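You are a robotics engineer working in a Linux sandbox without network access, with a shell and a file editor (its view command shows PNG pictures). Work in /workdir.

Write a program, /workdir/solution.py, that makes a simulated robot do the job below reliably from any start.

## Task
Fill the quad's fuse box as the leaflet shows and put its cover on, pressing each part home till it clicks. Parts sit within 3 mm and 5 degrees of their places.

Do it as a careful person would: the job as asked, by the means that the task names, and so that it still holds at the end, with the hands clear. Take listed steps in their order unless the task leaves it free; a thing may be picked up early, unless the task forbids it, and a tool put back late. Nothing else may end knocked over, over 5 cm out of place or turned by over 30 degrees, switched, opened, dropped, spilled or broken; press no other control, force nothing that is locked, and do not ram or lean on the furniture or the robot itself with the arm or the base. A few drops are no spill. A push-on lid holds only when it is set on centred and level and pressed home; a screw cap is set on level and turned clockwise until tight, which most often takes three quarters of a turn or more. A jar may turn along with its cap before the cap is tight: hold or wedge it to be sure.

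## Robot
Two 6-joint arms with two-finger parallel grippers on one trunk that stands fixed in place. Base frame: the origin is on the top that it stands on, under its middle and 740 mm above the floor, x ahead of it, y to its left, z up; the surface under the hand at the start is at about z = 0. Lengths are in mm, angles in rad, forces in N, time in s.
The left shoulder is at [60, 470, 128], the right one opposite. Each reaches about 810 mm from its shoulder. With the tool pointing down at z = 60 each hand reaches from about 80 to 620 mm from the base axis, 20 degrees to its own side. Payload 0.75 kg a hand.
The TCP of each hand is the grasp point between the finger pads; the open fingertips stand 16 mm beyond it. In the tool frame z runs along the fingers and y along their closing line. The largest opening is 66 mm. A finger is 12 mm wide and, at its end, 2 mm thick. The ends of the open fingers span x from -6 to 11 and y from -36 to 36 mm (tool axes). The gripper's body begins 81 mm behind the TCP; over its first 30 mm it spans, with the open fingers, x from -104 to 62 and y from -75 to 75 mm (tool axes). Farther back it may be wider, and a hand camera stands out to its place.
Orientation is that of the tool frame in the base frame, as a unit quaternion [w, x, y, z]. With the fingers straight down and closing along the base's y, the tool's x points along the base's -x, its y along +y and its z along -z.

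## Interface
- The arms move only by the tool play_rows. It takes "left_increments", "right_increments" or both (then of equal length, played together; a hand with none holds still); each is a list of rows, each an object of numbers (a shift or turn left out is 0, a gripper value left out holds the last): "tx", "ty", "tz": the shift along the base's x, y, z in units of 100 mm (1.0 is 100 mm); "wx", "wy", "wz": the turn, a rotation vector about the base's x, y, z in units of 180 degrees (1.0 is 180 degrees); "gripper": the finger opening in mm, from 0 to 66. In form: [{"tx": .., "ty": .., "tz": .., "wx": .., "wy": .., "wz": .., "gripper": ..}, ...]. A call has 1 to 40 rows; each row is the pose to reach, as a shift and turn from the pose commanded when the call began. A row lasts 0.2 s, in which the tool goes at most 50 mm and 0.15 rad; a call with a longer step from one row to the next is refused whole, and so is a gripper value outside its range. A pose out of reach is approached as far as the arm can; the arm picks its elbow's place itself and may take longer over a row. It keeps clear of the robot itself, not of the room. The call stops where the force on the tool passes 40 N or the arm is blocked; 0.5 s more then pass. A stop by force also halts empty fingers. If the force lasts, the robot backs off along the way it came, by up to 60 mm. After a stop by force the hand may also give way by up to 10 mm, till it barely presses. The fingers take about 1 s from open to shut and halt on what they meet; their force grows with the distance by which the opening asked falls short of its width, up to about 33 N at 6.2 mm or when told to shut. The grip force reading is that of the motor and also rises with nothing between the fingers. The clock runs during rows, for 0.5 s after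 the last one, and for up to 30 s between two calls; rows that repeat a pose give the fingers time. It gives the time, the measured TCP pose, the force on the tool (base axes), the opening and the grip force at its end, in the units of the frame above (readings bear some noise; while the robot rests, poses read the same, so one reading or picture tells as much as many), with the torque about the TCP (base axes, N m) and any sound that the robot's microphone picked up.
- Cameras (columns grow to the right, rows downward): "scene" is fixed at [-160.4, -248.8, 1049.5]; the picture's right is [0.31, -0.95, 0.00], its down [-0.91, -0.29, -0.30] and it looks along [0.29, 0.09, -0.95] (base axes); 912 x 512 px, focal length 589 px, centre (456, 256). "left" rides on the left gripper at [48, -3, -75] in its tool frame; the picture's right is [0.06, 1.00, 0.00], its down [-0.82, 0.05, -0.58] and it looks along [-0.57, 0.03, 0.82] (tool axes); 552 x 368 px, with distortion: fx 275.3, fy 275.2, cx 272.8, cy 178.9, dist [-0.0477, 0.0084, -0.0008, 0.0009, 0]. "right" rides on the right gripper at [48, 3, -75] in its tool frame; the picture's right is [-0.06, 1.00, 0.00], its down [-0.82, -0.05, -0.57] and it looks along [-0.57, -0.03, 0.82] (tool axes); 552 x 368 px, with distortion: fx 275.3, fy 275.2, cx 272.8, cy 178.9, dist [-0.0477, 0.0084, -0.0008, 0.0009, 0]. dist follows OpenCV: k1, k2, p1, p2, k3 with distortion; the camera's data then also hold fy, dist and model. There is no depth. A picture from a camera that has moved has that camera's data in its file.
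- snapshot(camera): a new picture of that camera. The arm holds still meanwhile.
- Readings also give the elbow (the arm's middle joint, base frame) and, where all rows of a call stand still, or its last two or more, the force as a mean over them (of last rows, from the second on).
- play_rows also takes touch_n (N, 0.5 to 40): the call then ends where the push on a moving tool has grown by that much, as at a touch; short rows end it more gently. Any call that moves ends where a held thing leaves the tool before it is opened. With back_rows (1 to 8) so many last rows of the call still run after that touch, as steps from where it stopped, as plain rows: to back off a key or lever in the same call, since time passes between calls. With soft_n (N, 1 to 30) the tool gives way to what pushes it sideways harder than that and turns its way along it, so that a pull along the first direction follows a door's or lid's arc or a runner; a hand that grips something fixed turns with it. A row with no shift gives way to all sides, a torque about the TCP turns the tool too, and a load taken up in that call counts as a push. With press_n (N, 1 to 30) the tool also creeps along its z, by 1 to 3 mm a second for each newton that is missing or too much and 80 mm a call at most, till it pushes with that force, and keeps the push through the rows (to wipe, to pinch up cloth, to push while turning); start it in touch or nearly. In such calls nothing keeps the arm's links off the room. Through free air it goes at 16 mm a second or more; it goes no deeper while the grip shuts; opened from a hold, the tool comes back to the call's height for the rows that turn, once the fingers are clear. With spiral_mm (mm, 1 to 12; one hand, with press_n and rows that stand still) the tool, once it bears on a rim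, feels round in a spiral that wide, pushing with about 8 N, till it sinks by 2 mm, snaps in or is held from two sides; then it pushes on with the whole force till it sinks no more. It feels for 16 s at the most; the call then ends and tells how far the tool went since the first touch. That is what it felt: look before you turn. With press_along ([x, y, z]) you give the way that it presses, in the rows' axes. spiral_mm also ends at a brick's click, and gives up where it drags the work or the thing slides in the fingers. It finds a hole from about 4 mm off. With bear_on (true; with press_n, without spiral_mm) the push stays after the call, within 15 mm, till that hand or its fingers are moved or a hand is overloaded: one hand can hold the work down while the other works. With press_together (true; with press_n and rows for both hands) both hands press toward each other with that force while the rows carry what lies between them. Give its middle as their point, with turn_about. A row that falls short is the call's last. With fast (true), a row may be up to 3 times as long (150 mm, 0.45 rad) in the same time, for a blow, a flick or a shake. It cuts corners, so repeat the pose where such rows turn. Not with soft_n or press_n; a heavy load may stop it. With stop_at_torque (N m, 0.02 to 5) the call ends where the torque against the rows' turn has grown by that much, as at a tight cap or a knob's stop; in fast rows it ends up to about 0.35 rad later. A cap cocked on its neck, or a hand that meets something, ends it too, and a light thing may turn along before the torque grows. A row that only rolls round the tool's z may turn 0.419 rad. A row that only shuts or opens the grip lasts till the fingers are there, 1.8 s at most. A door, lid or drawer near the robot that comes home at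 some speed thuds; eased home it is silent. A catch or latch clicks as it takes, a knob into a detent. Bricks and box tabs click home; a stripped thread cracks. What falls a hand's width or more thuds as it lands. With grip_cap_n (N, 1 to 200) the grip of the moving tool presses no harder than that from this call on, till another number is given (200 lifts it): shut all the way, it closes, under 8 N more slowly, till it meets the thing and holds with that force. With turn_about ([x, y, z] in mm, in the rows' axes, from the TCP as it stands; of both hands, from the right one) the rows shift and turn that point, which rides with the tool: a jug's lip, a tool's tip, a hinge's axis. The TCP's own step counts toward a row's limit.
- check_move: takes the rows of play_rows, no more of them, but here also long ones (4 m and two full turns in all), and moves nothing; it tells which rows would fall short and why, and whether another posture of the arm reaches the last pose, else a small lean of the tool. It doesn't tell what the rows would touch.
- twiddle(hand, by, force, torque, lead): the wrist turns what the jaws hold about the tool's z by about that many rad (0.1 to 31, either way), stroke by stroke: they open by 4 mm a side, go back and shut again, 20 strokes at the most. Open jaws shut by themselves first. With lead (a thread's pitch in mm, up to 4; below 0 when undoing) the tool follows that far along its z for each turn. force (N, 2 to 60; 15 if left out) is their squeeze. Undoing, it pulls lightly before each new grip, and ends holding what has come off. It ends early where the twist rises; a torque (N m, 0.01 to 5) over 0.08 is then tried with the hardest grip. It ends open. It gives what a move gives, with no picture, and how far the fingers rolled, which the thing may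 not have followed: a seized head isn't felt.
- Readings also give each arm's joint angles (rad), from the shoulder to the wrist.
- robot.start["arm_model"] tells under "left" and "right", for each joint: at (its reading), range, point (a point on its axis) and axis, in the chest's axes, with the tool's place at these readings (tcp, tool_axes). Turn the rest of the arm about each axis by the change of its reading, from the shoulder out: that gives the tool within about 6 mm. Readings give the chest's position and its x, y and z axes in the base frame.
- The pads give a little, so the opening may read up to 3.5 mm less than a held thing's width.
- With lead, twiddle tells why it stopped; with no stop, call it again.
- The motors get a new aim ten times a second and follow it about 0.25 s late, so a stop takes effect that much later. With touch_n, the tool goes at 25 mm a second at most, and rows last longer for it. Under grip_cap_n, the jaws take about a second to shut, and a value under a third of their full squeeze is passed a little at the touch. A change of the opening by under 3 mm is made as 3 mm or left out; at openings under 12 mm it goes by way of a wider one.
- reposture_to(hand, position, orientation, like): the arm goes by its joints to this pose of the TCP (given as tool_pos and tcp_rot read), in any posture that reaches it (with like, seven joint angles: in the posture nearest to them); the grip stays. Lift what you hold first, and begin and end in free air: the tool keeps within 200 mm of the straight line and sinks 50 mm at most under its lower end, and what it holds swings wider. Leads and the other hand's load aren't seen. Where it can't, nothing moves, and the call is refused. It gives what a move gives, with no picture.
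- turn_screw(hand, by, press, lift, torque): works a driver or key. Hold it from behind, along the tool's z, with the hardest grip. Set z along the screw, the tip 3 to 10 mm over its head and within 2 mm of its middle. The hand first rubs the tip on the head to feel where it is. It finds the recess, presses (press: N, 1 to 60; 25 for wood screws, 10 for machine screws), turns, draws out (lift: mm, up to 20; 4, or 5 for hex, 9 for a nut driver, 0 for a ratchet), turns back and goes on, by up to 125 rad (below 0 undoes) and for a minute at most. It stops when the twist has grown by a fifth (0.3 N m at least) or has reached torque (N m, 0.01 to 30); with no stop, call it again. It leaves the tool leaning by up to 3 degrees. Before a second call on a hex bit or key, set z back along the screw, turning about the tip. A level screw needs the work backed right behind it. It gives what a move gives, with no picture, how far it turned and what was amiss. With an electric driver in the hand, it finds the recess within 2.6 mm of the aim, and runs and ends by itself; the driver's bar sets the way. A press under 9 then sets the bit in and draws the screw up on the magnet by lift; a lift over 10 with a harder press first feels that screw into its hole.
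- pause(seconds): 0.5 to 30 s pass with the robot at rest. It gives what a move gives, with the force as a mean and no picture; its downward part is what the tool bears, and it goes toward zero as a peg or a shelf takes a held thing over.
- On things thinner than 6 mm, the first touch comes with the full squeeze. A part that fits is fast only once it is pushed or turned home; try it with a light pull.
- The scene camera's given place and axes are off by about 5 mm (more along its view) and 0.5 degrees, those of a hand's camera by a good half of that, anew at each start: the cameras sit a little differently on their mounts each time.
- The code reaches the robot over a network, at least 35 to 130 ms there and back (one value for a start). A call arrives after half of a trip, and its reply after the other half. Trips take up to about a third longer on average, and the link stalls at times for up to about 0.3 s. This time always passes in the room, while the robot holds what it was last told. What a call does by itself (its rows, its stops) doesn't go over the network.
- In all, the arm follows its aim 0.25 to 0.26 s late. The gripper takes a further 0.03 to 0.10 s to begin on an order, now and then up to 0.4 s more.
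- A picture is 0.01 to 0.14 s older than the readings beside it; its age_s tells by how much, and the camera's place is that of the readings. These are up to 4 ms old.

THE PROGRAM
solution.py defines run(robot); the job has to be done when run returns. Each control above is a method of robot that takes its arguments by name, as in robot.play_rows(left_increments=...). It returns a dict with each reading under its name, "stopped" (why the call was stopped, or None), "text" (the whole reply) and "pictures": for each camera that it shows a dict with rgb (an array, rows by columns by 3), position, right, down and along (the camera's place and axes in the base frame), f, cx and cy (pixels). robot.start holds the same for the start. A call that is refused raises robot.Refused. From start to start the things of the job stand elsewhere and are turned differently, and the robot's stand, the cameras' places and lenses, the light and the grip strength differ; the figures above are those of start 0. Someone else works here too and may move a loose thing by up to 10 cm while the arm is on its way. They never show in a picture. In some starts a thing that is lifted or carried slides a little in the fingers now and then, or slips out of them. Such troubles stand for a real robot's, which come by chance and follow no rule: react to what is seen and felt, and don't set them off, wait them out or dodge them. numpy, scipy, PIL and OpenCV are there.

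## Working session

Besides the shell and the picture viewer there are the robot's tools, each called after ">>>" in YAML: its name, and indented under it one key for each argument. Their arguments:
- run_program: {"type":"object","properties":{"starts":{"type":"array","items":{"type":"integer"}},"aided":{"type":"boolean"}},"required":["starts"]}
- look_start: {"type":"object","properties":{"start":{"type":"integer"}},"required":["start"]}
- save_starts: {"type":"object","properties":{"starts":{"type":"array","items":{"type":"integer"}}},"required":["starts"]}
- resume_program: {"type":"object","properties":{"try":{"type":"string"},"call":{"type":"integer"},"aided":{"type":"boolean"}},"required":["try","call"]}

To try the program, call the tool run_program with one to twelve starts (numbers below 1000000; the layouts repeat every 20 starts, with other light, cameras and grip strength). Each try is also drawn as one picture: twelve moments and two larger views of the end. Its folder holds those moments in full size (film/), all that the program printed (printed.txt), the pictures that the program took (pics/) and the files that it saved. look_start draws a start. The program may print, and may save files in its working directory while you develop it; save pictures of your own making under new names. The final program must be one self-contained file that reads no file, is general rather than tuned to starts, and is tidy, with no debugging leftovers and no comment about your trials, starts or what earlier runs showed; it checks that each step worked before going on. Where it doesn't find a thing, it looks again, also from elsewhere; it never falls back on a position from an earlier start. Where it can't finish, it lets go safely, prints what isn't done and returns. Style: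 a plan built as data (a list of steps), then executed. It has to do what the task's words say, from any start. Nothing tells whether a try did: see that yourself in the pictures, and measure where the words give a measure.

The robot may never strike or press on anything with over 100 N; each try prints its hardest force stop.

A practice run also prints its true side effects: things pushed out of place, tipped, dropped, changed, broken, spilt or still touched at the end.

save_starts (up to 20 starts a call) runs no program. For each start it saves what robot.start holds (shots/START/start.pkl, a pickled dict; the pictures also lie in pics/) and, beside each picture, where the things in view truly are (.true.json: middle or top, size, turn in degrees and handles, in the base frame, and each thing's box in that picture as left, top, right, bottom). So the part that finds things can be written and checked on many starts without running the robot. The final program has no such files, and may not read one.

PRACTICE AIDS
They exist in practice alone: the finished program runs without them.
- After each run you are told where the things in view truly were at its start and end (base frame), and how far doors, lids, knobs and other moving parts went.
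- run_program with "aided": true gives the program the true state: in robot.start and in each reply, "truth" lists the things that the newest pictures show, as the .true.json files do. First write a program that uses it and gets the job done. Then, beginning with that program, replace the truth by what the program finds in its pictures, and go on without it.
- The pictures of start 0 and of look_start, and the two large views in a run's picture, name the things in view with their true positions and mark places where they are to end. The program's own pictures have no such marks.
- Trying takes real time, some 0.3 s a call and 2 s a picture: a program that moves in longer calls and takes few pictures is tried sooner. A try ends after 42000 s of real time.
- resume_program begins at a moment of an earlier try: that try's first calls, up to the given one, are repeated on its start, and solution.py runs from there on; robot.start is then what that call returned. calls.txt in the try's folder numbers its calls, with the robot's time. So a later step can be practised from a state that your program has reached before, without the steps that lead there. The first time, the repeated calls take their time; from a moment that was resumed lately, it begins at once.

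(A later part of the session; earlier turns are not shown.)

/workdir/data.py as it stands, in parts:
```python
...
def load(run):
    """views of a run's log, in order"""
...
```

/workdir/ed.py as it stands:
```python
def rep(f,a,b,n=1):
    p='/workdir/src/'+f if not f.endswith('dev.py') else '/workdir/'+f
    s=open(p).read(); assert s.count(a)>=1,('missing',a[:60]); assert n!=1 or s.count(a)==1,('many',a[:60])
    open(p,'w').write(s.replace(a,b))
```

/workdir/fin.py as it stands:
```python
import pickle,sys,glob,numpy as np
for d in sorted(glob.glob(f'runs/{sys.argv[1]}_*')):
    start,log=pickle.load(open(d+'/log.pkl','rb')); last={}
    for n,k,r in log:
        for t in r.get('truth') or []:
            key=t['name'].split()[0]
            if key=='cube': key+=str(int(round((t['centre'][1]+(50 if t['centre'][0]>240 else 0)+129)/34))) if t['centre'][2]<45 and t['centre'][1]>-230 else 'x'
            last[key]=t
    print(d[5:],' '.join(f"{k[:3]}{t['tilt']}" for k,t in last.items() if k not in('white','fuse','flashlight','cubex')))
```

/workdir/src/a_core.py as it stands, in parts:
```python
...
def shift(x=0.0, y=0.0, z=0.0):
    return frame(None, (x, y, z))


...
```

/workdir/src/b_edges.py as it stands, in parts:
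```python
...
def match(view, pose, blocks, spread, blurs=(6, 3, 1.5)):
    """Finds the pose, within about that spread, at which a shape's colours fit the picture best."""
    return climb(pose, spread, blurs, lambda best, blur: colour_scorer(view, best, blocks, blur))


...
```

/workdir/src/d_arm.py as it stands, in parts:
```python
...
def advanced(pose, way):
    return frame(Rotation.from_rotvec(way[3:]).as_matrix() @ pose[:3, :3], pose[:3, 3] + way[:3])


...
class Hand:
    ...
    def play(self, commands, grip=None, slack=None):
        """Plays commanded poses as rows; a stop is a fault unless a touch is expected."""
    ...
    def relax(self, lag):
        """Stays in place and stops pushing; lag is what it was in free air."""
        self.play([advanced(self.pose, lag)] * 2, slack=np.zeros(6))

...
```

>>> run_program:
  starts: [1003,1004,1005,1006,1008,1012,1041,1042,1044,1051,1054,1056]
  aided: true

```text
start 1003: the program ran to its end; ended at 1254 s after 644 calls; force stops 0; side effects: none; picture: runs/032_start1003/film.png
truly, at the start (base frame, mm): yellow maxi fuse middle [128.0, 100.0, 23.0], turned -90.0 degrees; green maxi fuse middle [128.0, 220.0, 23.0], turned -90.0 degrees; orange maxi fuse middle [128.0, 60.0, 23.0], turned -90.0 degrees; red maxi fuse middle [128.0, 140.0, 23.0], turned -90.0 degrees; blue maxi fuse middle [128.0, 260.0, 23.0], turned -90.0 degrees; cube relay middle [103.0, -281.0, 26.0], turned -90.0 degrees; cube relay middle [103.0, -339.0, 26.0], turned -90.0 degrees; clear fuse cover middle [197.0, -316.0, 23.0], turned -91.0 degrees; fuse box leaflet middle [404.0, -342.0, 133.0], turned -82.0 degrees; white maxi fuse middle [128.0, 180.0, 23.0], turned -90.0 degrees; flashlight middle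 [438.0, 485.0, 22.0], turned -35.0 degrees
truly, at the end (base frame, mm): yellow maxi fuse middle [128.0, -47.0, 38.0], turned -90.0 degrees; green maxi fuse middle [129.0, -101.0, 39.0], turned -90.0 degrees; orange maxi fuse middle [127.0, -83.0, 38.0], turned -90.0 degrees; red maxi fuse middle [128.0, -29.0, 38.0], turned -90.0 degrees; blue maxi fuse middle [128.0, -65.0, 38.0], turned -90.0 degrees; cube relay middle [128.0, -129.0, 40.0], turned -90.0 degrees; cube relay middle [122.0, -217.0, 20.0], turned -92.0 degrees; clear fuse cover middle [197.0, -316.0, 23.0], turned -91.0 degrees; fuse box leaflet middle [404.0, -342.0, 133.0], turned -82.0 degrees; flashlight middle [438.0, 485.0, 22.0], turned -35.0 degrees; white maxi fuse middle [128.0, 180.0, 23.0], turned -90.0 degrees
drop 7 [([128.0, -129.0, 40.0], 0, -90.0), ([122.0, -217.0, 20.0], 172, -92.0)]
450 FAULT a relay was dropped and is nowhere to be seen
466 FAULT the dropped relay isn't where it was seen
488 FAULT the dropped relay isn't where it was seen
541 FAULT a relay was dropped and is nowhere to be seen
592 FAULT a relay was dropped and is nowhere to be seen
604 FAULT the dropped relay isn't where it was seen
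618 FAULT the dropped relay isn't where it was seen
640 FAULT the dropped relay isn't where it was seen
Stopped: the dropped relay isn't where it was seen. Not done: fit the lamps relay, find the cover, fit the cover
MB 230 cpu 550

start 1004: the program ran to its end; ended at 993 s after 673 calls; force stops 1, the hardest at 49 N; side effects: none; picture: runs/032_start1004/film.png
truly, at the start (base frame, mm): yellow maxi fuse middle [128.0, 100.0, 23.0], turned -90.0 degrees; green maxi fuse middle [128.0, 220.0, 23.0], turned -90.0 degrees; orange maxi fuse middle [128.0, 60.0, 23.0], turned -90.0 degrees; red maxi fuse middle [128.0, 140.0, 23.0], turned -90.0 degrees; blue maxi fuse middle [128.0, 260.0, 23.0], turned -90.0 degrees; cube relay middle [103.0, -281.0, 26.0], turned -90.0 degrees; cube relay middle [103.0, -339.0, 26.0], turned -90.0 degrees; clear fuse cover middle [209.0, -307.0, 23.0], turned -77.0 degrees; fuse box leaflet middle [423.0, -333.0, 133.0], turned -78.0 degrees; white maxi fuse middle [128.0, 180.0, 23.0], turned -90.0 degrees; flashlight middle [438.0, 485.0, 22.0], turned -35.0 degrees
truly, at the end (base frame, mm): yellow maxi fuse middle [128.0, -47.0, 38.0], turned -90.0 degrees; green maxi fuse middle [128.0, -101.0, 38.0], turned -90.0 degrees; orange maxi fuse middle [127.0, -83.0, 37.0], turned -90.0 degrees; red maxi fuse middle [127.0, -29.0, 38.0], turned -90.0 degrees; blue maxi fuse middle [127.0, -65.0, 38.0], turned -90.0 degrees; cube relay middle [128.0, -163.0, 41.0], turned -90.0 degrees; cube relay middle [128.0, -129.0, 40.0], turned -90.0 degrees; clear fuse cover middle [128.0, -100.0, 40.0], turned -90.0 degrees; fuse box leaflet middle [423.0, -333.0, 133.0], turned -78.0 degrees; flashlight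 middle [438.0, 485.0, 22.0], turned -35.0 degrees; white maxi fuse middle [128.0, 180.0, 23.0], turned -90.0 degrees
drop 1 [([155.0, -339.0, 14.0], 90, -137.0), ([103.0, -339.0, 26.0], 0, -90.0)]
413 FAULT stopped in row 4 (right hand): the force on the tool passed its limit at 49 N (the readings are from
430 FAULT the hand bumped into something
The fuse box is filled and covered.
MB 242 cpu 283

start 1005: the program ran to its end; ended at 886 s after 595 calls; force stops 0; side effects: none; picture: runs/032_start1005/film.png
truly, at the start (base frame, mm): yellow maxi fuse middle [228.0, 100.0, 23.0], turned -90.0 degrees; green maxi fuse middle [228.0, 220.0, 23.0], turned -90.0 degrees; orange maxi fuse middle [228.0, 60.0, 23.0], turned -90.0 degrees; red maxi fuse middle [228.0, 140.0, 23.0], turned -90.0 degrees; blue maxi fuse middle [228.0, 260.0, 23.0], turned -90.0 degrees; cube relay middle [203.0, -339.0, 26.0], turned -90.0 degrees; clear fuse cover middle [274.0, -357.0, 23.0], turned -98.0 degrees; white maxi fuse middle [228.0, 180.0, 23.0], turned -90.0 degrees; fuse box leaflet middle [502.0, -354.0, 133.0], turned -79.0 degrees
truly, at the end (base frame, mm): yellow maxi fuse middle [229.0, -47.0, 38.0], turned -90.0 degrees; green maxi fuse middle [228.0, -101.0, 38.0], turned -90.0 degrees; orange maxi fuse middle [227.0, -83.0, 38.0], turned -90.0 degrees; red maxi fuse middle [228.0, -29.0, 38.0], turned -90.0 degrees; blue maxi fuse middle [228.0, -65.0, 37.0], turned -90.0 degrees; cube relay middle [228.0, -129.0, 40.0], turned -91.0 degrees; cube relay middle [260.0, -220.0, 16.0], turned 158.0 degrees; clear fuse cover middle [274.0, -357.0, 23.0], turned -98.0 degrees; fuse box leaflet middle [502.0, -354.0, 133.0], turned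 -79.0 degrees; white maxi fuse middle [228.0, 180.0, 23.0], turned -90.0 degrees
119 FAULT it came out of its seat again
drop 7 [([228.0, -129.0, 40.0], 0, -91.0), ([260.0, -220.0, 16.0], 90, 158.0)]
457 FAULT the dropped relay isn't where it was seen
475 FAULT the dropped relay isn't where it was seen
493 FAULT the dropped relay isn't where it was seen
511 FAULT the dropped relay isn't where it was seen
537 FAULT the dropped relay isn't where it was seen
555 FAULT the dropped relay isn't where it was seen
573 FAULT the dropped relay isn't where it was seen
591 FAULT the dropped relay isn't where it was seen
Stopped: the dropped relay isn't where it was seen. Not done: fit the lamps relay, find the cover, fit the cover
MB 230 cpu 300

start 1006: the program ran to its end; ended at 854 s after 549 calls; force stops 1, the hardest at 51 N; side effects: none; picture: runs/032_start1006/film.png
truly, at the start (base frame, mm): yellow maxi fuse middle [128.0, 100.0, 23.0], turned -90.0 degrees; green maxi fuse middle [128.0, 220.0, 23.0], turned -90.0 degrees; orange maxi fuse middle [128.0, 60.0, 23.0], turned -90.0 degrees; red maxi fuse middle [128.0, 140.0, 23.0], turned -90.0 degrees; blue maxi fuse middle [128.0, 260.0, 23.0], turned -90.0 degrees; cube relay middle [103.0, -281.0, 26.0], turned -90.0 degrees; cube relay middle [103.0, -339.0, 26.0], turned -90.0 degrees; clear fuse cover middle [198.0, -269.0, 23.0], turned -105.0 degrees; fuse box leaflet middle [377.0, -332.0, 133.0], turned -87.0 degrees; white maxi fuse middle [128.0, 180.0, 23.0], turned -90.0 degrees
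truly, at the end (base frame, mm): yellow maxi fuse middle [128.0, -47.0, 38.0], turned -90.0 degrees; green maxi fuse middle [128.0, -101.0, 38.0], turned -90.0 degrees; orange maxi fuse middle [128.0, -83.0, 39.0], turned -90.0 degrees; red maxi fuse middle [128.0, -29.0, 38.0], turned -90.0 degrees; blue maxi fuse middle [128.0, -65.0, 38.0], turned -90.0 degrees; cube relay middle [159.0, -203.0, 17.0], turned 87.0 degrees; cube relay middle [128.0, -129.0, 41.0], turned -90.0 degrees; clear fuse cover middle [203.0, -270.0, 23.0], turned -107.0 degrees; fuse box leaflet middle [377.0, -332.0, 133.0], turned -87.0 degrees; flashlight middle [438.0, 485.0, 22.0], turned -35.0 degrees; white maxi fuse middle [128.0, 180.0, 23.0], turned -90.0 degrees
drop 5 [([159.0, -203.0, 17.0], 90, 87.0), ([103.0, -339.0, 26.0], 0, -90.0)]
423 FAULT the dropped relay isn't where it was seen
439 FAULT the dropped relay isn't where it was seen
454 FAULT the dropped relay isn't where it was seen
474 FAULT the dropped relay isn't where it was seen
488 FAULT the dropped relay isn't where it was seen
505 FAULT stopped in row 4 (right hand): the force on the tool passed its limit at 51 N (the readings are from
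525 FAULT the hand bumped into something
545 FAULT the hand bumped into something
Stopped: the hand bumped into something. Not done: fit the lamps relay, find the cover, fit the cover
MB 230 cpu 273

start 1008: the program ran to its end; ended at 849 s after 567 calls; force stops 0; side effects: none; picture: runs/032_start1008/film.png
truly, at the start (base frame, mm): yellow maxi fuse middle [128.0, 100.0, 23.0], turned -90.0 degrees; green maxi fuse middle [128.0, 220.0, 23.0], turned -90.0 degrees; orange maxi fuse middle [128.0, 60.0, 23.0], turned -90.0 degrees; red maxi fuse middle [128.0, 140.0, 23.0], turned -90.0 degrees; blue maxi fuse middle [128.0, 260.0, 23.0], turned -90.0 degrees; cube relay middle [103.0, -281.0, 26.0], turned -90.0 degrees; cube relay middle [103.0, -339.0, 26.0], turned -90.0 degrees; clear fuse cover middle [248.0, -317.0, 23.0], turned -104.0 degrees; fuse box leaflet middle [420.0, -343.0, 133.0], turned -91.0 degrees; white maxi fuse middle [128.0, 180.0, 23.0], turned -90.0 degrees; flashlight middle [438.0, 485.0, 22.0], turned -35.0 degrees
truly, at the end (base frame, mm): yellow maxi fuse middle [127.0, -47.0, 38.0], turned -90.0 degrees; green maxi fuse middle [127.0, -101.0, 38.0], turned -90.0 degrees; orange maxi fuse middle [127.0, -83.0, 38.0], turned -90.0 degrees; red maxi fuse middle [127.0, -29.0, 38.0], turned -90.0 degrees; blue maxi fuse middle [127.0, -65.0, 40.0], turned -90.0 degrees; cube relay middle [128.0, -163.0, 40.0], turned -90.0 degrees; cube relay middle [128.0, -129.0, 40.0], turned -90.0 degrees; clear fuse cover middle [128.0, -100.0, 40.0], turned -90.0 degrees; fuse box leaflet middle [420.0, -343.0, 133.0], turned -91.0 degrees; flashlight middle [438.0, 485.0, 22.0], turned -35.0 degrees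; white maxi fuse middle [128.0, 180.0, 23.0], turned -90.0 degrees
59 FAULT it came out of its seat again
drop 2 [([102.0, -263.0, 37.0], 0, -91.0), ([103.0, -339.0, 26.0], 0, -90.0)]
The fuse box is filled and covered.
MB 232 cpu 234

start 1012: the program ran to its end; ended at 991 s after 646 calls; force stops 0; side effects: none; picture: runs/032_start1012/film.png
truly, at the start (base frame, mm): yellow maxi fuse middle [278.0, 50.0, 23.0], turned -90.0 degrees; green maxi fuse middle [278.0, 170.0, 23.0], turned -90.0 degrees; orange maxi fuse middle [278.0, 10.0, 23.0], turned -90.0 degrees; red maxi fuse middle [278.0, 90.0, 23.0], turned -90.0 degrees; blue maxi fuse middle [278.0, 210.0, 23.0], turned -90.0 degrees; cube relay middle [253.0, -331.0, 26.0], turned -90.0 degrees; cube relay middle [253.0, -389.0, 26.0], turned -90.0 degrees; clear fuse cover middle [330.0, -445.0, 23.0], turned -93.0 degrees; white maxi fuse middle [278.0, 130.0, 23.0], turned -90.0 degrees; fuse box leaflet middle [531.0, -395.0, 133.0], turned -83.0 degrees
truly, at the end (base frame, mm): yellow maxi fuse middle [278.0, -97.0, 38.0], turned -90.0 degrees; green maxi fuse middle [279.0, -151.0, 38.0], turned -90.0 degrees; orange maxi fuse middle [279.0, -133.0, 38.0], turned -90.0 degrees; red maxi fuse middle [279.0, -79.0, 38.0], turned -90.0 degrees; blue maxi fuse middle [279.0, -115.0, 38.0], turned -90.0 degrees; cube relay middle [278.0, -213.0, 40.0], turned -90.0 degrees; cube relay middle [278.0, -179.0, 40.0], turned -90.0 degrees; clear fuse cover middle [278.0, -150.0, 40.0], turned -90.0 degrees; fuse box leaflet middle [531.0, -395.0, 133.0], turned -83.0 degrees; white maxi fuse middle [278.0, 130.0, 23.0], turned -90.0 degrees
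drop 4 [([306.0, -289.0, 14.0], 90, -131.0), ([253.0, -389.0, 26.0], 0, -90.0)]
The fuse box is filled and covered.
MB 230 cpu 266

start 1041: the program ran to its end; ended at 1195 s after 839 calls; force stops 4, the hardest at 55 N; side effects: none; picture: runs/032_start1041/film.png
truly, at the start (base frame, mm): yellow maxi fuse middle [128.0, 100.0, 23.0], turned -90.0 degrees; green maxi fuse middle [128.0, 220.0, 23.0], turned -90.0 degrees; orange maxi fuse middle [128.0, 60.0, 23.0], turned -90.0 degrees; red maxi fuse middle [128.0, 140.0, 23.0], turned -90.0 degrees; blue maxi fuse middle [128.0, 260.0, 23.0], turned -90.0 degrees; cube relay middle [103.0, -281.0, 26.0], turned -90.0 degrees; cube relay middle [103.0, -339.0, 26.0], turned -90.0 degrees; clear fuse cover middle [215.0, -375.0, 23.0], turned -84.0 degrees; fuse box leaflet middle [383.0, -355.0, 133.0], turned -84.0 degrees; white maxi fuse middle [128.0, 180.0, 23.0], turned -90.0 degrees; flashlight middle [438.0, 485.0, 22.0], turned -35.0 degrees
truly, at the end (base frame, mm): yellow maxi fuse middle [128.0, -47.0, 38.0], turned -90.0 degrees; green maxi fuse middle [128.0, -101.0, 38.0], turned -90.0 degrees; orange maxi fuse middle [128.0, -83.0, 38.0], turned -90.0 degrees; red maxi fuse middle [128.0, -29.0, 38.0], turned -90.0 degrees; blue maxi fuse middle [128.0, -65.0, 38.0], turned -90.0 degrees; cube relay middle [128.0, -129.0, 41.0], turned -90.0 degrees; cube relay middle [128.0, -163.0, 40.0], turned -90.0 degrees; clear fuse cover middle [128.0, -100.0, 40.0], turned -90.0 degrees; fuse box leaflet middle [437.0, -357.0, 133.0], turned -98.0 degrees; flashlight middle [438.0, 485.0, 22.0], turned -35.0 degrees; white maxi fuse middle [128.0, 180.0, 23.0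], turned -90.0 degrees
drop 2 [([128.0, -129.0, 41.0], 0, -90.0), ([158.0, -320.0, 18.0], 180, -50.0)]
396 FAULT stopped in row 4 (right hand): the force on the tool passed its limit at 48 N (the readings are from
417 FAULT stopped in row 4 (right hand): the force on the tool passed its limit at 40 N (the readings are from
437 FAULT stopped in row 4 (right hand): the force on the tool passed its limit at 55 N (the readings are from
459 FAULT the hand bumped into something
482 FAULT stopped in row 4 (right hand): the force on the tool passed its limit at 48 N (the readings are from
647 FAULT the dropped relay isn't where it was seen
The fuse box is filled and covered.
MB 242 cpu 345

start 1042: the program ran to its end; ended at 1486 s after 929 calls; force stops 0; side effects: none; picture: runs/032_start1042/film.png
truly, at the start (base frame, mm): yellow maxi fuse middle [128.0, 100.0, 23.0], turned -90.0 degrees; green maxi fuse middle [128.0, 220.0, 23.0], turned -90.0 degrees; orange maxi fuse middle [128.0, 60.0, 23.0], turned -90.0 degrees; red maxi fuse middle [128.0, 140.0, 23.0], turned -90.0 degrees; blue maxi fuse middle [128.0, 260.0, 23.0], turned -90.0 degrees; cube relay middle [103.0, -281.0, 26.0], turned -90.0 degrees; cube relay middle [103.0, -339.0, 26.0], turned -90.0 degrees; clear fuse cover middle [212.0, -307.0, 23.0], turned -95.0 degrees; fuse box leaflet middle [412.0, -336.0, 133.0], turned -76.0 degrees; white maxi fuse middle [128.0, 180.0, 23.0], turned -90.0 degrees
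truly, at the end (base frame, mm): yellow maxi fuse middle [128.0, -47.0, 38.0], turned -90.0 degrees; green maxi fuse middle [128.0, -101.0, 38.0], turned -90.0 degrees; orange maxi fuse middle [128.0, -83.0, 38.0], turned -90.0 degrees; red maxi fuse middle [128.0, -29.0, 38.0], turned -90.0 degrees; blue maxi fuse middle [129.0, -65.0, 38.0], turned -90.0 degrees; cube relay middle [106.0, -280.0, 37.0], turned -91.0 degrees; cube relay middle [127.0, -129.0, 41.0], turned -90.0 degrees; clear fuse cover middle [222.0, -306.0, 23.0], turned -92.0 degrees; fuse box leaflet middle [433.0, -334.0, 133.0], turned -81.0 degrees; flashlight middle [438.0, 485.0, 22.0], turned -35.0 degrees; white maxi fuse middle [128.0, 180.0, 23.0], turned -90.0 degrees
drop 6 [([46.0, -274.0, 14.0], 90, -156.0), ([103.0, -339.0, 26.0], 0, -90.0)]
496 FAULT a relay was dropped and is nowhere to be seen
511 HEARD thud
656 FAULT the dropped relay isn't where it was seen
677 FAULT the dropped relay isn't where it was seen
698 FAULT the dropped relay isn't where it was seen
719 FAULT the dropped relay isn't where it was seen
742 FAULT the dropped relay isn't where it was seen
855 FAULT it doesn't find its way in
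905 FAULT it doesn't find its way in
Stopped: it doesn't find its way in. Not done: fit the lamps relay, find the cover, fit the cover
MB 230 cpu 514

start 1044: the program ran to its end; ended at 911 s after 625 calls; force stops 0; side effects: none; picture: runs/032_start1044/film.png
truly, at the start (base frame, mm): yellow maxi fuse middle [128.0, 100.0, 23.0], turned -90.0 degrees; green maxi fuse middle [128.0, 220.0, 23.0], turned -90.0 degrees; orange maxi fuse middle [128.0, 60.0, 23.0], turned -90.0 degrees; red maxi fuse middle [128.0, 140.0, 23.0], turned -90.0 degrees; blue maxi fuse middle [128.0, 260.0, 23.0], turned -90.0 degrees; cube relay middle [103.0, -281.0, 26.0], turned -90.0 degrees; cube relay middle [103.0, -339.0, 26.0], turned -90.0 degrees; clear fuse cover middle [209.0, -307.0, 23.0], turned -77.0 degrees; fuse box leaflet middle [423.0, -333.0, 133.0], turned -78.0 degrees; white maxi fuse middle [128.0, 180.0, 23.0], turned -90.0 degrees; flashlight middle [438.0, 485.0, 22.0], turned -35.0 degrees
truly, at the end (base frame, mm): yellow maxi fuse middle [127.0, -47.0, 38.0], turned -90.0 degrees; green maxi fuse middle [128.0, -101.0, 38.0], turned -90.0 degrees; orange maxi fuse middle [127.0, -83.0, 38.0], turned -90.0 degrees; red maxi fuse middle [127.0, -29.0, 38.0], turned -90.0 degrees; blue maxi fuse middle [127.0, -65.0, 38.0], turned -90.0 degrees; cube relay middle [128.0, -163.0, 40.0], turned -90.0 degrees; cube relay middle [128.0, -129.0, 40.0], turned -90.0 degrees; clear fuse cover middle [128.0, -100.0, 40.0], turned -90.0 degrees; fuse box leaflet middle [423.0, -333.0, 133.0], turned -78.0 degrees; flashlight middle [438.0, 485.0, 22.0], turned -35.0 degrees; white maxi fuse middle [128.0, 180.0, 23.0],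 turned -90.0 degrees
drop 1 [([-96.0, -314.0, 14.0], 90, -136.0), ([103.0, -339.0, 26.0], 0, -90.0)]
The fuse box is filled and covered.
MB 230 cpu 244

start 1051: the program ran to its end; ended at 740 s after 522 calls; force stops 0; side effects: none; picture: runs/032_start1051/film.png
truly, at the start (base frame, mm): yellow maxi fuse middle [278.0, 50.0, 23.0], turned -90.0 degrees; green maxi fuse middle [278.0, 170.0, 23.0], turned -90.0 degrees; orange maxi fuse middle [278.0, 10.0, 23.0], turned -90.0 degrees; red maxi fuse middle [278.0, 90.0, 23.0], turned -90.0 degrees; blue maxi fuse middle [278.0, 210.0, 23.0], turned -90.0 degrees; cube relay middle [253.0, -331.0, 26.0], turned -90.0 degrees; cube relay middle [253.0, -389.0, 26.0], turned -90.0 degrees; clear fuse cover middle [335.0, -392.0, 23.0], turned -84.0 degrees; white maxi fuse middle [278.0, 130.0, 23.0], turned -90.0 degrees; fuse box leaflet middle [559.0, -379.0, 133.0], turned -106.0 degrees
truly, at the end (base frame, mm): yellow maxi fuse middle [278.0, -97.0, 38.0], turned -90.0 degrees; green maxi fuse middle [278.0, -151.0, 38.0], turned -90.0 degrees; orange maxi fuse middle [277.0, -133.0, 38.0], turned -90.0 degrees; red maxi fuse middle [278.0, -79.0, 38.0], turned -90.0 degrees; blue maxi fuse middle [278.0, -115.0, 38.0], turned -90.0 degrees; cube relay middle [278.0, -179.0, 40.0], turned -90.0 degrees; cube relay middle [278.0, -213.0, 40.0], turned -90.0 degrees; clear fuse cover middle [278.0, -150.0, 40.0], turned -90.0 degrees; fuse box leaflet middle [559.0, -379.0, 133.0], turned -106.0 degrees; white maxi fuse middle [278.0, 130.0, 23.0], turned -90.0 degrees
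drop 1 [([278.0, -179.0, 40.0], 0, -90.0), ([252.0, -384.0, 37.0], 0, -88.0)]
The fuse box is filled and covered.
MB 236 cpu 227

start 1054: the program ran to its end; ended at 928 s after 631 calls; force stops 0; side effects: none; picture: runs/032_start1054/film.png
truly, at the start (base frame, mm): yellow maxi fuse middle [278.0, 50.0, 23.0], turned -90.0 degrees; green maxi fuse middle [278.0, 170.0, 23.0], turned -90.0 degrees; orange maxi fuse middle [278.0, 10.0, 23.0], turned -90.0 degrees; red maxi fuse middle [278.0, 90.0, 23.0], turned -90.0 degrees; blue maxi fuse middle [278.0, 210.0, 23.0], turned -90.0 degrees; cube relay middle [253.0, -331.0, 26.0], turned -90.0 degrees; cube relay middle [253.0, -389.0, 26.0], turned -90.0 degrees; clear fuse cover middle [323.0, -429.0, 23.0], turned -89.0 degrees; white maxi fuse middle [278.0, 130.0, 23.0], turned -90.0 degrees; fuse box leaflet middle [542.0, -398.0, 133.0], turned -88.0 degrees
truly, at the end (base frame, mm): yellow maxi fuse middle [279.0, -97.0, 38.0], turned -90.0 degrees; green maxi fuse middle [278.0, -151.0, 38.0], turned -90.0 degrees; orange maxi fuse middle [279.0, -133.0, 38.0], turned -90.0 degrees; red maxi fuse middle [279.0, -79.0, 38.0], turned -90.0 degrees; blue maxi fuse middle [279.0, -115.0, 38.0], turned -90.0 degrees; cube relay middle [278.0, -213.0, 41.0], turned -91.0 degrees; cube relay middle [278.0, -179.0, 40.0], turned -90.0 degrees; clear fuse cover middle [278.0, -150.0, 40.0], turned -90.0 degrees; fuse box leaflet middle [542.0, -398.0, 133.0], turned -88.0 degrees; white maxi fuse middle [278.0, 130.0, 23.0], turned -90.0 degrees
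drop 2 [([210.0, -312.0, 14.0], 90, -32.0), ([253.0, -389.0, 26.0], 0, -90.0)]
The fuse box is filled and covered.
MB 230 cpu 244

start 1056: the program ran to its end; ended at 1643 s after 771 calls; force stops 0; side effects: none; picture: runs/032_start1056/film.png
truly, at the start (base frame, mm): yellow maxi fuse middle [278.0, 50.0, 23.0], turned -90.0 degrees; green maxi fuse middle [278.0, 170.0, 23.0], turned -90.0 degrees; orange maxi fuse middle [278.0, 10.0, 23.0], turned -90.0 degrees; red maxi fuse middle [278.0, 90.0, 23.0], turned -90.0 degrees; blue maxi fuse middle [278.0, 210.0, 23.0], turned -90.0 degrees; cube relay middle [253.0, -331.0, 26.0], turned -90.0 degrees; cube relay middle [253.0, -389.0, 26.0], turned -90.0 degrees; clear fuse cover middle [318.0, -385.0, 23.0], turned -93.0 degrees; white maxi fuse middle [278.0, 130.0, 23.0], turned -90.0 degrees; fuse box leaflet middle [515.0, -390.0, 133.0], turned -85.0 degrees
truly, at the end (base frame, mm): yellow maxi fuse middle [279.0, -97.0, 38.0], turned -90.0 degrees; green maxi fuse middle [278.0, -151.0, 38.0], turned -90.0 degrees; orange maxi fuse middle [279.0, -133.0, 38.0], turned -90.0 degrees; red maxi fuse middle [279.0, -79.0, 38.0], turned -90.0 degrees; blue maxi fuse middle [279.0, -115.0, 38.0], turned -90.0 degrees; cube relay middle [273.0, -264.0, 20.0], turned 149.0 degrees; cube relay middle [278.0, -179.0, 40.0], turned -90.0 degrees; clear fuse cover middle [318.0, -385.0, 23.0], turned -93.0 degrees; fuse box leaflet middle [515.0, -390.0, 133.0], turned -85.0 degrees; white maxi fuse middle [278.0, 130.0, 23.0], turned -90.0 degrees
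drop 5 [([273.0, -264.0, 20.0], 172, 149.0), ([253.0, -389.0, 26.0], 0, -90.0)]
449 FAULT a relay was dropped and is nowhere to be seen
495 FAULT a relay was dropped and is nowhere to be seen
544 FAULT the hand bumped into something
577 FAULT the dropped relay isn't where it was seen
629 FAULT a relay was dropped and is nowhere to be seen
671 FAULT a relay was dropped and is nowhere to be seen
720 FAULT a relay was dropped and is nowhere to be seen
769 FAULT a relay was dropped and is nowhere to be seen
Stopped: a relay was dropped and is nowhere to be seen. Not done: fit the lamps relay, find the cover, fit the cover
MB 231 cpu 871
```

```bash
cd /workdir && grep -B12 -A1 "^119 fault" runs/032_start1005/notes.txt | cut -c1-140; echo; grep -B9 -A1 "^59 fault" runs/032_start1008/notes.txt | cut -c1-140; echo; grep -n "relaxed\|clicked" runs/032_start1008/notes.txt | cut -c1-140; python fin.py 032
```

```text
109 see fuse box m 2.72 w 1 sl 14/14 [ 0. -0.5 0.2 0.1 -0.1 -0. ]
109 hover [ 0.9 -0.1] h 29.1 [-0.4 -0.1 0.3] [ 0. -1. 2.] ([229.0, -28.0, 68.0], 1, -90.0)
111 feel red fuse s 0.79 S [ 0.1 -1.3 -0.4 1.8 -0.1 -0. ] 28.1
111 see fuse box m 2.70 w 1 sl 12/12 [-0.6 -0.8 0.3 0.1 -0. -0. ]
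111 hover [-0.1 1.5] h 15.2 [ 0.4 0.2 -0.2] [ 0. -1. 2.] ([228.0, -27.0, 55.0], 0, -90.0)
112 sink [0. 0.] [-0.4 0.9] h 13.4 [0.4 0.1 0.2] [ 1. -3. -1.] ([228.0, -27.0, 53.0], 0, -90.0)
113 sink [0. 0.] [-0.7 -0.9] h 14.1 [-0.1 -0.4 -0.5] [ 2. -7. -0.] ([227.0, -29.0, 53.0], 1, -91.0)
114 sink [0. 0.] [ 0.8 -0. ] h 14.2 [-0.3 0.3 0.2] [-1. 3. -0.] ([229.0, -28.0, 53.0], 1, -90.0)
115 sink [0. 0.] [-0. -0.] h 11.0 [0.2 0.1 0.2] [-0. 0. 1.] ([228.0, -28.0, 50.0], 1, -90.0)
116 sink [0. 0.] [-0.6 0.1] h 7.7 [-0.1 -0.1 -0.1] [ 3. -9. 1.] ([228.0, -28.0, 47.0], 3, -90.0)
117 feel red fuse s 0.85 [ 0.1 -1.9 -0.5 -1.7 0. 0. ] 28.1
118 sink [-0.4 -1.1] [-0.1 0.2] h 11.3 [-0.2 -0.3 0.1] [-2. 6. 5.] ([228.0, -28.0, 50.0], 0, -90.0)
119 fault it came out of its seat again
125 feel red fuse s 0.87 S [ 0. -1.8 -0.2 -1.8 -0. 0.1] 28.1

50 sink [0. 0.] [ 0.8 -0.6] h 15.2 [ 0.1 -0.2 -0. ] [ 1. -5. -0.] ([128.0, -47.0, 53.0], 0, -90.0)
51 sink [0. 0.] [-0.2 1.3] h 13.0 [ 0.4 -0. -0.1] [ 1. -6. -1.] ([127.0, -45.0, 51.0], 0, -90.0)
52 sink [0. 0.] [-0.2 0.5] h 11.8 [-0.1 -0.1 0. ] [ 1. -7. -0.] ([127.0, -46.0, 50.0], 0, -90.0)
53 sink [0. 0.5] [-0.7 -1.1] h 11.5 [-0.5 0. -0.5] [0. 0. 0.] ([127.0, -48.0, 50.0], 1, -90.0)
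54 sink [0. 0.5] [0.9 0.4] h 10.5 [0. 0.1 0.2] [-1. 4. -0.] ([128.0, -46.0, 49.0], 0, -90.0)
55 sink [0. 0.5] [0.8 0.5] h 10.1 [ 0.2 -0.2 0. ] [ 1. -3. 2.] ([128.0, -46.0, 49.0], 0, -90.0)
56 sink [0. 0.5] [0.5 0.6] h 7.9 [-0.5 -0.2 0.2] [ 3. -11. 1.] ([127.0, -46.0, 46.0], 3, -90.0)
57 feel yellow fuse s 0.70 [-0. -0.6 0.6 -2.5 0. -0.1] 28.1
58 sink [ 0.4 -0.6] [-2.4 1. ] h 11.6 [ 0.2 0.2 -0.1] [-1. 7. 5.] ([126.0, -46.0, 50.0], 1, -90.0)
59 fault it came out of its seat again
65 feel yellow fuse s 0.73 [ 0. -0.7 0.5 -1.8 -0.1 -0.1] 28.1

72:98 relaxed [ 0.1 -0.8] h -0.8 [ 0.6 0.1 -0. ] [-0. -3. 4.] ([127.0, -48.0, 38.0], 3, -90.0)
74:99 clicked [0.2 0.2] h -0.3 [ 2.2 0. -0.1] [-0. -3. 4.] ([127.0, -48.0, 38.0], 3, -90.0)
114:156 relaxed [1. 0.2] h -5.1 [ 0.3 -0.1 -0. ] [ 0. 3. -4.] ([127.0, -29.0, 38.0], 1, -90.0)
116:157 clicked [ 0.9 -0.8] h -0.8 [-1.1 0.1 -0. ] [ 0. 3. -4.] ([127.0, -29.0, 38.0], 1, -90.0)
151:211 relaxed [ 0.7 -0.3] h -0.6 [-0.3 0.1 0.2] [ 0. -1. 0.] ([127.0, -101.0, 38.0], 2, -90.0)
153:212 clicked [ 0.7 -0.3] h 0.3 [-2.5 -0.1 0. ] [ 0. -1. 0.] ([127.0, -101.0, 38.0], 2, -90.0)
197:278 relaxed [1.9 1.3] h -1.3 [ 0.5 0.1 -0. ] [-2. 3. -9.] ([127.0, -83.0, 38.0], 1, -90.0)
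199:279 clicked [ 1.7 -0.4] h 0.1 [-1.9 0.1 0.1] [-2. 3. -9.] ([127.0, -83.0, 38.0], 1, -90.0)
243:337 relaxed [ 1. -0.1] h 1.5 [ 0.4 -0. 0.1] [ -1. 4. -10.] ([127.0, -65.0, 40.0], 0, -90.0)
245:338 clicked [ 1. -0.1] h 1.7 [ 0.1 -0. 0. ] [ -1. 4. -10.] ([127.0, -65.0, 40.0], 0, -90.0)
287:428 relaxed [-1. 0.6] h -0.7 [-0.1 0.1 -0.1] [-0. 1. 7.] ([128.0, -129.0, 40.0], 1, -90.0)
289:429 clicked [-1. 0.6] h -0.7 [-0.2 0.1 -0.2] [-0. 1. 7.] ([128.0, -129.0, 40.0], 1, -90.0)
336:508 relaxed [-1.3 1.1] h -0.7 [-0.1 -0.3 0.4] [-0. 3. 4.] ([128.0, -163.0, 40.0], 1, -90.0)
338:509 clicked [-1.3 1.2] h -0.7 [ 0.1 -0.4 0.4] [-0. 3. 4.] ([128.0, -163.0, 40.0], 1, -90.0)
375:562 relaxed [-1.4 1. ] h 0.6 [ 0.3 -0.1 -0. ] [ 1. -0. -8.] ([128.0, -100.0, 40.0], 0, -90.0)
032_start1003 yel0 gre0 ora1 red0 blu0 cle0 cub0 cub172
032_start1004 yel0 gre0 ora0 red0 blu0 cle0 cub1 cub90 cub0 cub1
032_start1005 yel2 gre0 ora0 red0 blu0 cle0 cub0 cub90
032_start1006 yel0 gre0 ora0 red0 blu1 cle0 cub90 cub0
032_start1008 yel0 gre0 ora0 red0 blu1 cle0 cub1 cub0
032_start1012 yel0 gre0 ora0 red0 blu0 cle0 cub1 cub90 cub0 cub0
032_start1041 yel0 gre0 ora0 red0 blu0 cle0 cub0 cub180 cub1 cub90 cub1
032_start1042 yel0 gre0 ora0 red0 blu0 cle0 cub2 cub90 cub90 cub91 cub0
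032_start1044 yel0 gre0 ora0 red0 blu0 cle0 cub1 cub90 cub1 cub0 cub0
032_start1051 yel0 gre1 ora0 red0 blu0 cle0 cub0 cub0
032_start1054 yel0 gre0 ora0 red0 blu0 cle0 cub1 cub0 cub1
032_start1056 yel0 gre0 ora1 red0 blu0 cle0 cub1
```

```bash
cd /workdir && sed -n 228,246p runs/032_start1008/notes.txt | cut -c1-140; cat > s18.py <<'EOF'
import re,glob,collections
C=collections.defaultdict(collections.Counter)
for f in sorted(glob.glob('runs/03[0-9]_*/notes.txt')+glob.glob('runs/02[0-9]_*/notes.txt')):
    for l in open(f):
        m=re.match(r'\d+ relaxed .* h (\S+) .*\(\[(\S+), (\S+), (\S+)\], (\d+), (\S+)\)',l)
        if m:
            y=float(m[3])+(50 if float(m[2])>260 else 0); z=float(m[4])
            k='relay' if y<-120 else 'cover/green' if abs(y+100.5)<1.6 else 'fuse'
            C[k][z]+=1
for k in C: print(k,sorted(C[k].items()))
EOF
python s18.py
```

```text
322 sink [0. 0.] [ 0.3 -1.2] h 9.3 [-0.2 -0.1 -0.1] [ 1. -2. 1.] ([127.0, -65.0, 48.0], 2, -90.0)
323 sink [0. 0.] [-0.2 0.9] h 10.5 [ 0.2 -0.3 0.2] [ 2. -4. -1.] ([127.0, -64.0, 49.0], 1, -90.0)
324 sink [0. 0.] [ 0.6 -0.3] h 7.7 [ 0.2 0.2 -0.1] [-0. 3. 3.] ([127.0, -65.0, 46.0], 0, -90.0)
325 feel blue fuse s 0.81 S [-0.1 -0.8 -0.4 -0.6 0.2 0. ] 28.1
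326 sink [ 0.4 -0.3] [ 0.7 -0.2] h 4.6 [-0.1 -0.1 0.1] [ 1. -2. 5.] ([127.0, -65.0, 43.0], 1, -90.0)
327 sink [ 0.5 -0.2] [ 0.8 -0.3] h 4.5 [-0.1 0. -0.2] [ 2. -3. 7.] ([127.0, -65.0, 43.0], 1, -90.0)
328 sink [ 0.5 -0.3] [ 0.7 -0.3] h 4.5 [-0.1 0. 0.1] [1. 4. 6.] ([127.0, -65.0, 43.0], 1, -90.0)
329 sink [ 0.5 -0.3] [ 0.7 -0.2] h 4.1 [ 0.1 -0.1 0.1] [1. 3. 7.] ([127.0, -65.0, 43.0], 1, -90.0)
330 sink [ 0.5 -0.2] [ 0.7 -0.3] h 3.5 [-0.3 -0.1 0.1] [ 3. -11. 7.] ([127.0, -65.0, 42.0], 1, -90.0)
331 sink [ 0.5 -0.5] [ 0.6 -0.3] h 3.3 [ 0. 0. -0.1] [1. 1. 7.] ([127.0, -65.0, 42.0], 1, -90.0)
332 sink [ 0.4 -0.5] [ 0.7 -0.2] h 2.9 [0. 0. 0.1] [ 2. -5. 13.] ([127.0, -65.0, 42.0], 1, -90.0)
333 sink [ 0.5 -0.4] [ 0.9 -0.1] h 0.3 [ 0.2 0. -0.1] [ 3. -5. 13.] ([127.0, -65.0, 39.0], 1, -90.0)
334 sink [ 0.6 -0.4] [ 1. -0.1] h 0.1 [0.2 0. 0.1] [ 3. -4. 9.] ([127.0, -65.0, 39.0], 1, -90.0)
335 sink [ 0.6 -0.4] [ 1. -0.1] h 0.1 [-0.1 0. 0.1] [ 4. -7. 12.] ([127.0, -65.0, 39.0], 1, -90.0)
336 sink [ 0.6 -0.4] [ 0.7 -0.2] h -1.1 [0.1 0.1 0.1] [ 3. 8. 18.] snap ([127.0, -65.0, 38.0], 0, -90.0)
337 relaxed [ 1. -0.1] h 1.5 [ 0.4 -0. 0.1] [ -1. 4. -10.] ([127.0, -65.0, 40.0], 0, -90.0)
338 feel blue fuse s 0.79 S [-0.1 -0.8 -0.4 -0.7 0.1 -0.2] 28.1
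338 clicked [ 1. -0.1] h 1.7 [ 0.1 -0. 0. ] [ -1. 4. -10.] ([127.0, -65.0, 40.0], 0, -90.0)
346 see fuse box m 2.56 w 18 sl 8/8 [10.6 -4.9 1.3 -0.5 -2.8 0.1]
fuse [(37.0, 7), (38.0, 109), (39.0, 4), (40.0, 1), (51.0, 1)]
cover/green [(38.0, 28), (39.0, 1), (40.0, 23)]
relay [(40.0, 38), (41.0, 30), (42.0, 1), (51.0, 1)]
```

```bash
cd /workdir && cat > s19.py <<'EOF'
import pickle,glob,numpy as np,collections
runs=sorted(sum([glob.glob(f"runs/{n}_*") for n in ('025','028','031','032')],[]))
F=collections.defaultdict(list)
for r in runs:
    try: N=pickle.load(open(r+'/notes.pkl','rb'))
    except Exception: continue
    last=None
    for n in N:
        if n[1]=='sink': last=n
        elif n[1]=='relaxed' and last[7]=='snap': F[n[2].split()[-1]].append([n[4]-last[4],n[6][2],last[6][2],n[4],last[4]])
np.set_printoptions(precision=1,suppress=True)
for k,v in F.items():
    v=np.array(v); print(k,len(v),'dh f_after f_before h_after h_before'); print(np.percentile(v,[0,2,10,50,90,98,100],0).T)
EOF
python s19.py
```

```text
fuse 232 dh f_after f_before h_after h_before
[[ -0.7  -0.4  -0.2  -0.    0.1   0.2   2.6]
 [-11.1  -9.7  -7.   -0.7   5.1   6.3   7.1]
 [  4.3   8.   10.3  15.4  20.3  23.   28.7]
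 [ -5.1  -2.1  -1.4  -0.5   0.4   1.4   3.4]
 [ -5.2  -2.1  -1.4  -0.4   0.5   1.3   3.5]]
relay 79 dh f_after f_before h_after h_before
[[-1.  -0.7 -0.3 -0.   0.2  0.3  0.4]
 [-8.5 -7.9 -5.7  0.5  5.6  8.   9.9]
 [13.5 16.5 17.4 19.  22.5 28.1 30.5]
 [-1.  -0.8 -0.6 -0.   0.8  1.1  1.8]
 [-1.  -0.8 -0.6  0.1  0.9  1.5  1.8]]
cover 33 dh f_after f_before h_after h_before
[[-0.3 -0.2 -0.1  0.   0.2  0.2  0.3]
 [-9.7 -9.4 -7.7 -1.9  5.4  7.   7.6]
 [ 8.7 11.3 13.7 17.4 22.8 24.5 25.2]
 [-0.5 -0.5 -0.3  0.2  0.9  3.1  5.3]
 [-0.7 -0.6 -0.3  0.2  0.9  3.1  5.4]]
```

```bash
cd /workdir && cat > /tmp/e.py <<'EOF'
from ed import rep
rep('d_arm.py','''        """Stays in place and stops pushing; lag is what it was in free air."""
        self.play([advanced(self.pose, lag)] * 2, slack=np.zeros(6))''','''        """Stays in place and all but stops pushing; lag is what it was in free air."""
        self.play([shift(z=-2) @ advanced(self.pose, lag)] * 2, slack=np.zeros(6))''')
EOF
PYTHONPATH=. python /tmp/e.py; for s in 1003 1005 1006 1056; do echo == $s; grep -A90 "strays" runs/032_start$s/notes.txt | grep "strays\|see drop\|fault\|options" | sed 's/ \[(\[.*//' | cut -c1-150 | head -13; done
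```

```text
== 1003
414 strays [ 81. -320. 288.] []
418 strays [ 145. -173. 290.] [('S', 167, -21, -2, 88, 3), ('S', 102, -11, -14, -92, 1)]
422 strays [147. -81. 190.] [('S', 159, -40, 31, 88, 8)]
426 strays [ 91. -75. 188.] []
430 strays [ 114. -249. 290.] []
434 strays [ 90. -340. 289.] [('S', 165, -35, -6, 113, 13)]
438 strays [146. -95. 189.] [('S', 161, -36, 23, 88, 9)]
442 strays [ 64. -415. 289.] []
446 strays [ 106. -314. 291.] []
450 strays [ 68. -297. 289.] []
450 fault a relay was dropped and is nowhere to be seen
457 strays [ 82. -319. 291.] [('S', 168, -33, -13, 122, 12)]
461 strays [148. -93. 191.] [('S', 161, -38, 24, 88, 8)]
== 1005
448 strays [ 183. -333. 289.] [('S', 266, -64, -17, 114, 19)]
452 strays [ 235. -118. 190.] [('S', 205, -25, -9, -108, 14), ('S', 269, -31, -18, 94, 3), ('S', 245, -71, -34, 178, 6)]
452 colours options [3.8 3.8 4.3 3.8 4.8 5.6 4.8 6.3 6. 7.1 5.6 8.1 7.4 7.9 8. 8.4]
457 see dropped relay m -1.02 w 4 sl 0/0 [-11.9 -4.4 -1. 0.3 0.4 0.4]
457 see dropped relay m -1.00 w 18 sl 0/0 [-42.4 0. -16.1 -1. 3. -4.8]
457 fault the dropped relay isn't where it was seen
470 strays [238. -88. 191.] [('S', 269, -38, -21, 90, 1)]
470 colours options [5.2 4.3 4.8 4.7 4.8 5.7 5.2 6.6 6.9 7.5 6. 9. 8.4 8.5 8.5 9.3]
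475 see dropped relay m -0.91 w 4 sl 0/0 [-2.1 9.5 5.3 -1.7 -0.1 -1.1]
475 see dropped relay m -0.91 w 18 sl 0/0 [-36.6 13.6 -10. -1.3 0.2 -0.2]
475 fault the dropped relay isn't where it was seen
488 strays [238. -94. 188.] [('S', 270, -39, -7, 95, 9)]
488 colours options [4.2 4.4 4.9 4.6 6.4 5.6 5.6 6.8 7.3 7.8 6.1 8.9 7.3 8. 7.8 9. ]
== 1006
410 strays [ 74. -320. 294.] [('S', 152, -51, -8, 134, 8)]
414 strays [ 116. -194. 292.] [('S', 152, -32, 4, 87, 6), ('H', 147, -211, -4, 83, 5)]
418 strays [ 122. -274. 194.] [('S', 155, -208, 2, 82, 2), ('S', 155, -207, 1, 82, 1), ('S', 170, -15, -25, 74, 15)]
418 colours options [ 2.9 3.4 3.5 3.9 4.4 4.4 5.5 5.1 4.3 5.7 4.1 6.5 11.6 13. 10.8 14.2]
423 see dropped relay m -0.09 w 4 sl 0/0 [-0.9 -3.5 -1.2 0.2 0.4 -1.5]
423 see dropped relay m -0.09 w 18 sl 0/0 [-1. -3.6 -1.3 0.1 0.8 -1.6]
423 fault the dropped relay isn't where it was seen
434 strays [ 129. -269. 197.] [('S', 155, -206, 0, 82, 1), ('S', 154, -206, 1, 82, 1), ('S', 169, -22, -19, 73, 18), ('P', 168, -19, -17, -95, 6)]
434 colours options [ 3.7 3.3 3.1 4.3 4.2 4.3 5.3 5.1 4.1 5. 4.1 6.5 12. 13. 10.8 14.6]
439 see dropped relay m -0.22 w 4 sl 0/0 [-10.3 -3.7 -1.6 -0.3 -0.5 -1.4]
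439 see dropped relay m -0.23 w 18 sl 0/0 [-10.8 -4.1 -1.9 -1. 0.6 -2.1]
439 fault the dropped relay isn't where it was seen
449 strays [ 131. -266. 196.] [('S', 154, -206, 1, 81, 2), ('S', 155, -206, 1, 81, 2), ('S', 168, -32, -10, 77, 19), ('S', 124, -16, -9, -146, 8)]
== 1056
413 strays [ 235. -360. 293.] [('H', 272, -261, -1, 149, 4)]
417 strays [ 225. -301. 196.] []
421 strays [ 258. -227. 295.] [('S', 309, -60, -11, 95, 1)]
425 strays [ 275. -111. 194.] []
429 strays [ 247. -297. 295.] []
433 strays [ 176. -360. 295.] []
437 strays [ 153. -410. 293.] []
441 strays [ 254. -373. 294.] [('S', 307, -79, -6, 123, 16)]
445 strays [ 270. -129. 196.] []
449 strays [ 240. -340. 292.] []
449 fault a relay was dropped and is nowhere to be seen
455 strays [ 235. -360. 294.] [('H', 272, -260, -4, -121, 6)]
459 strays [ 226. -300. 195.] []
```

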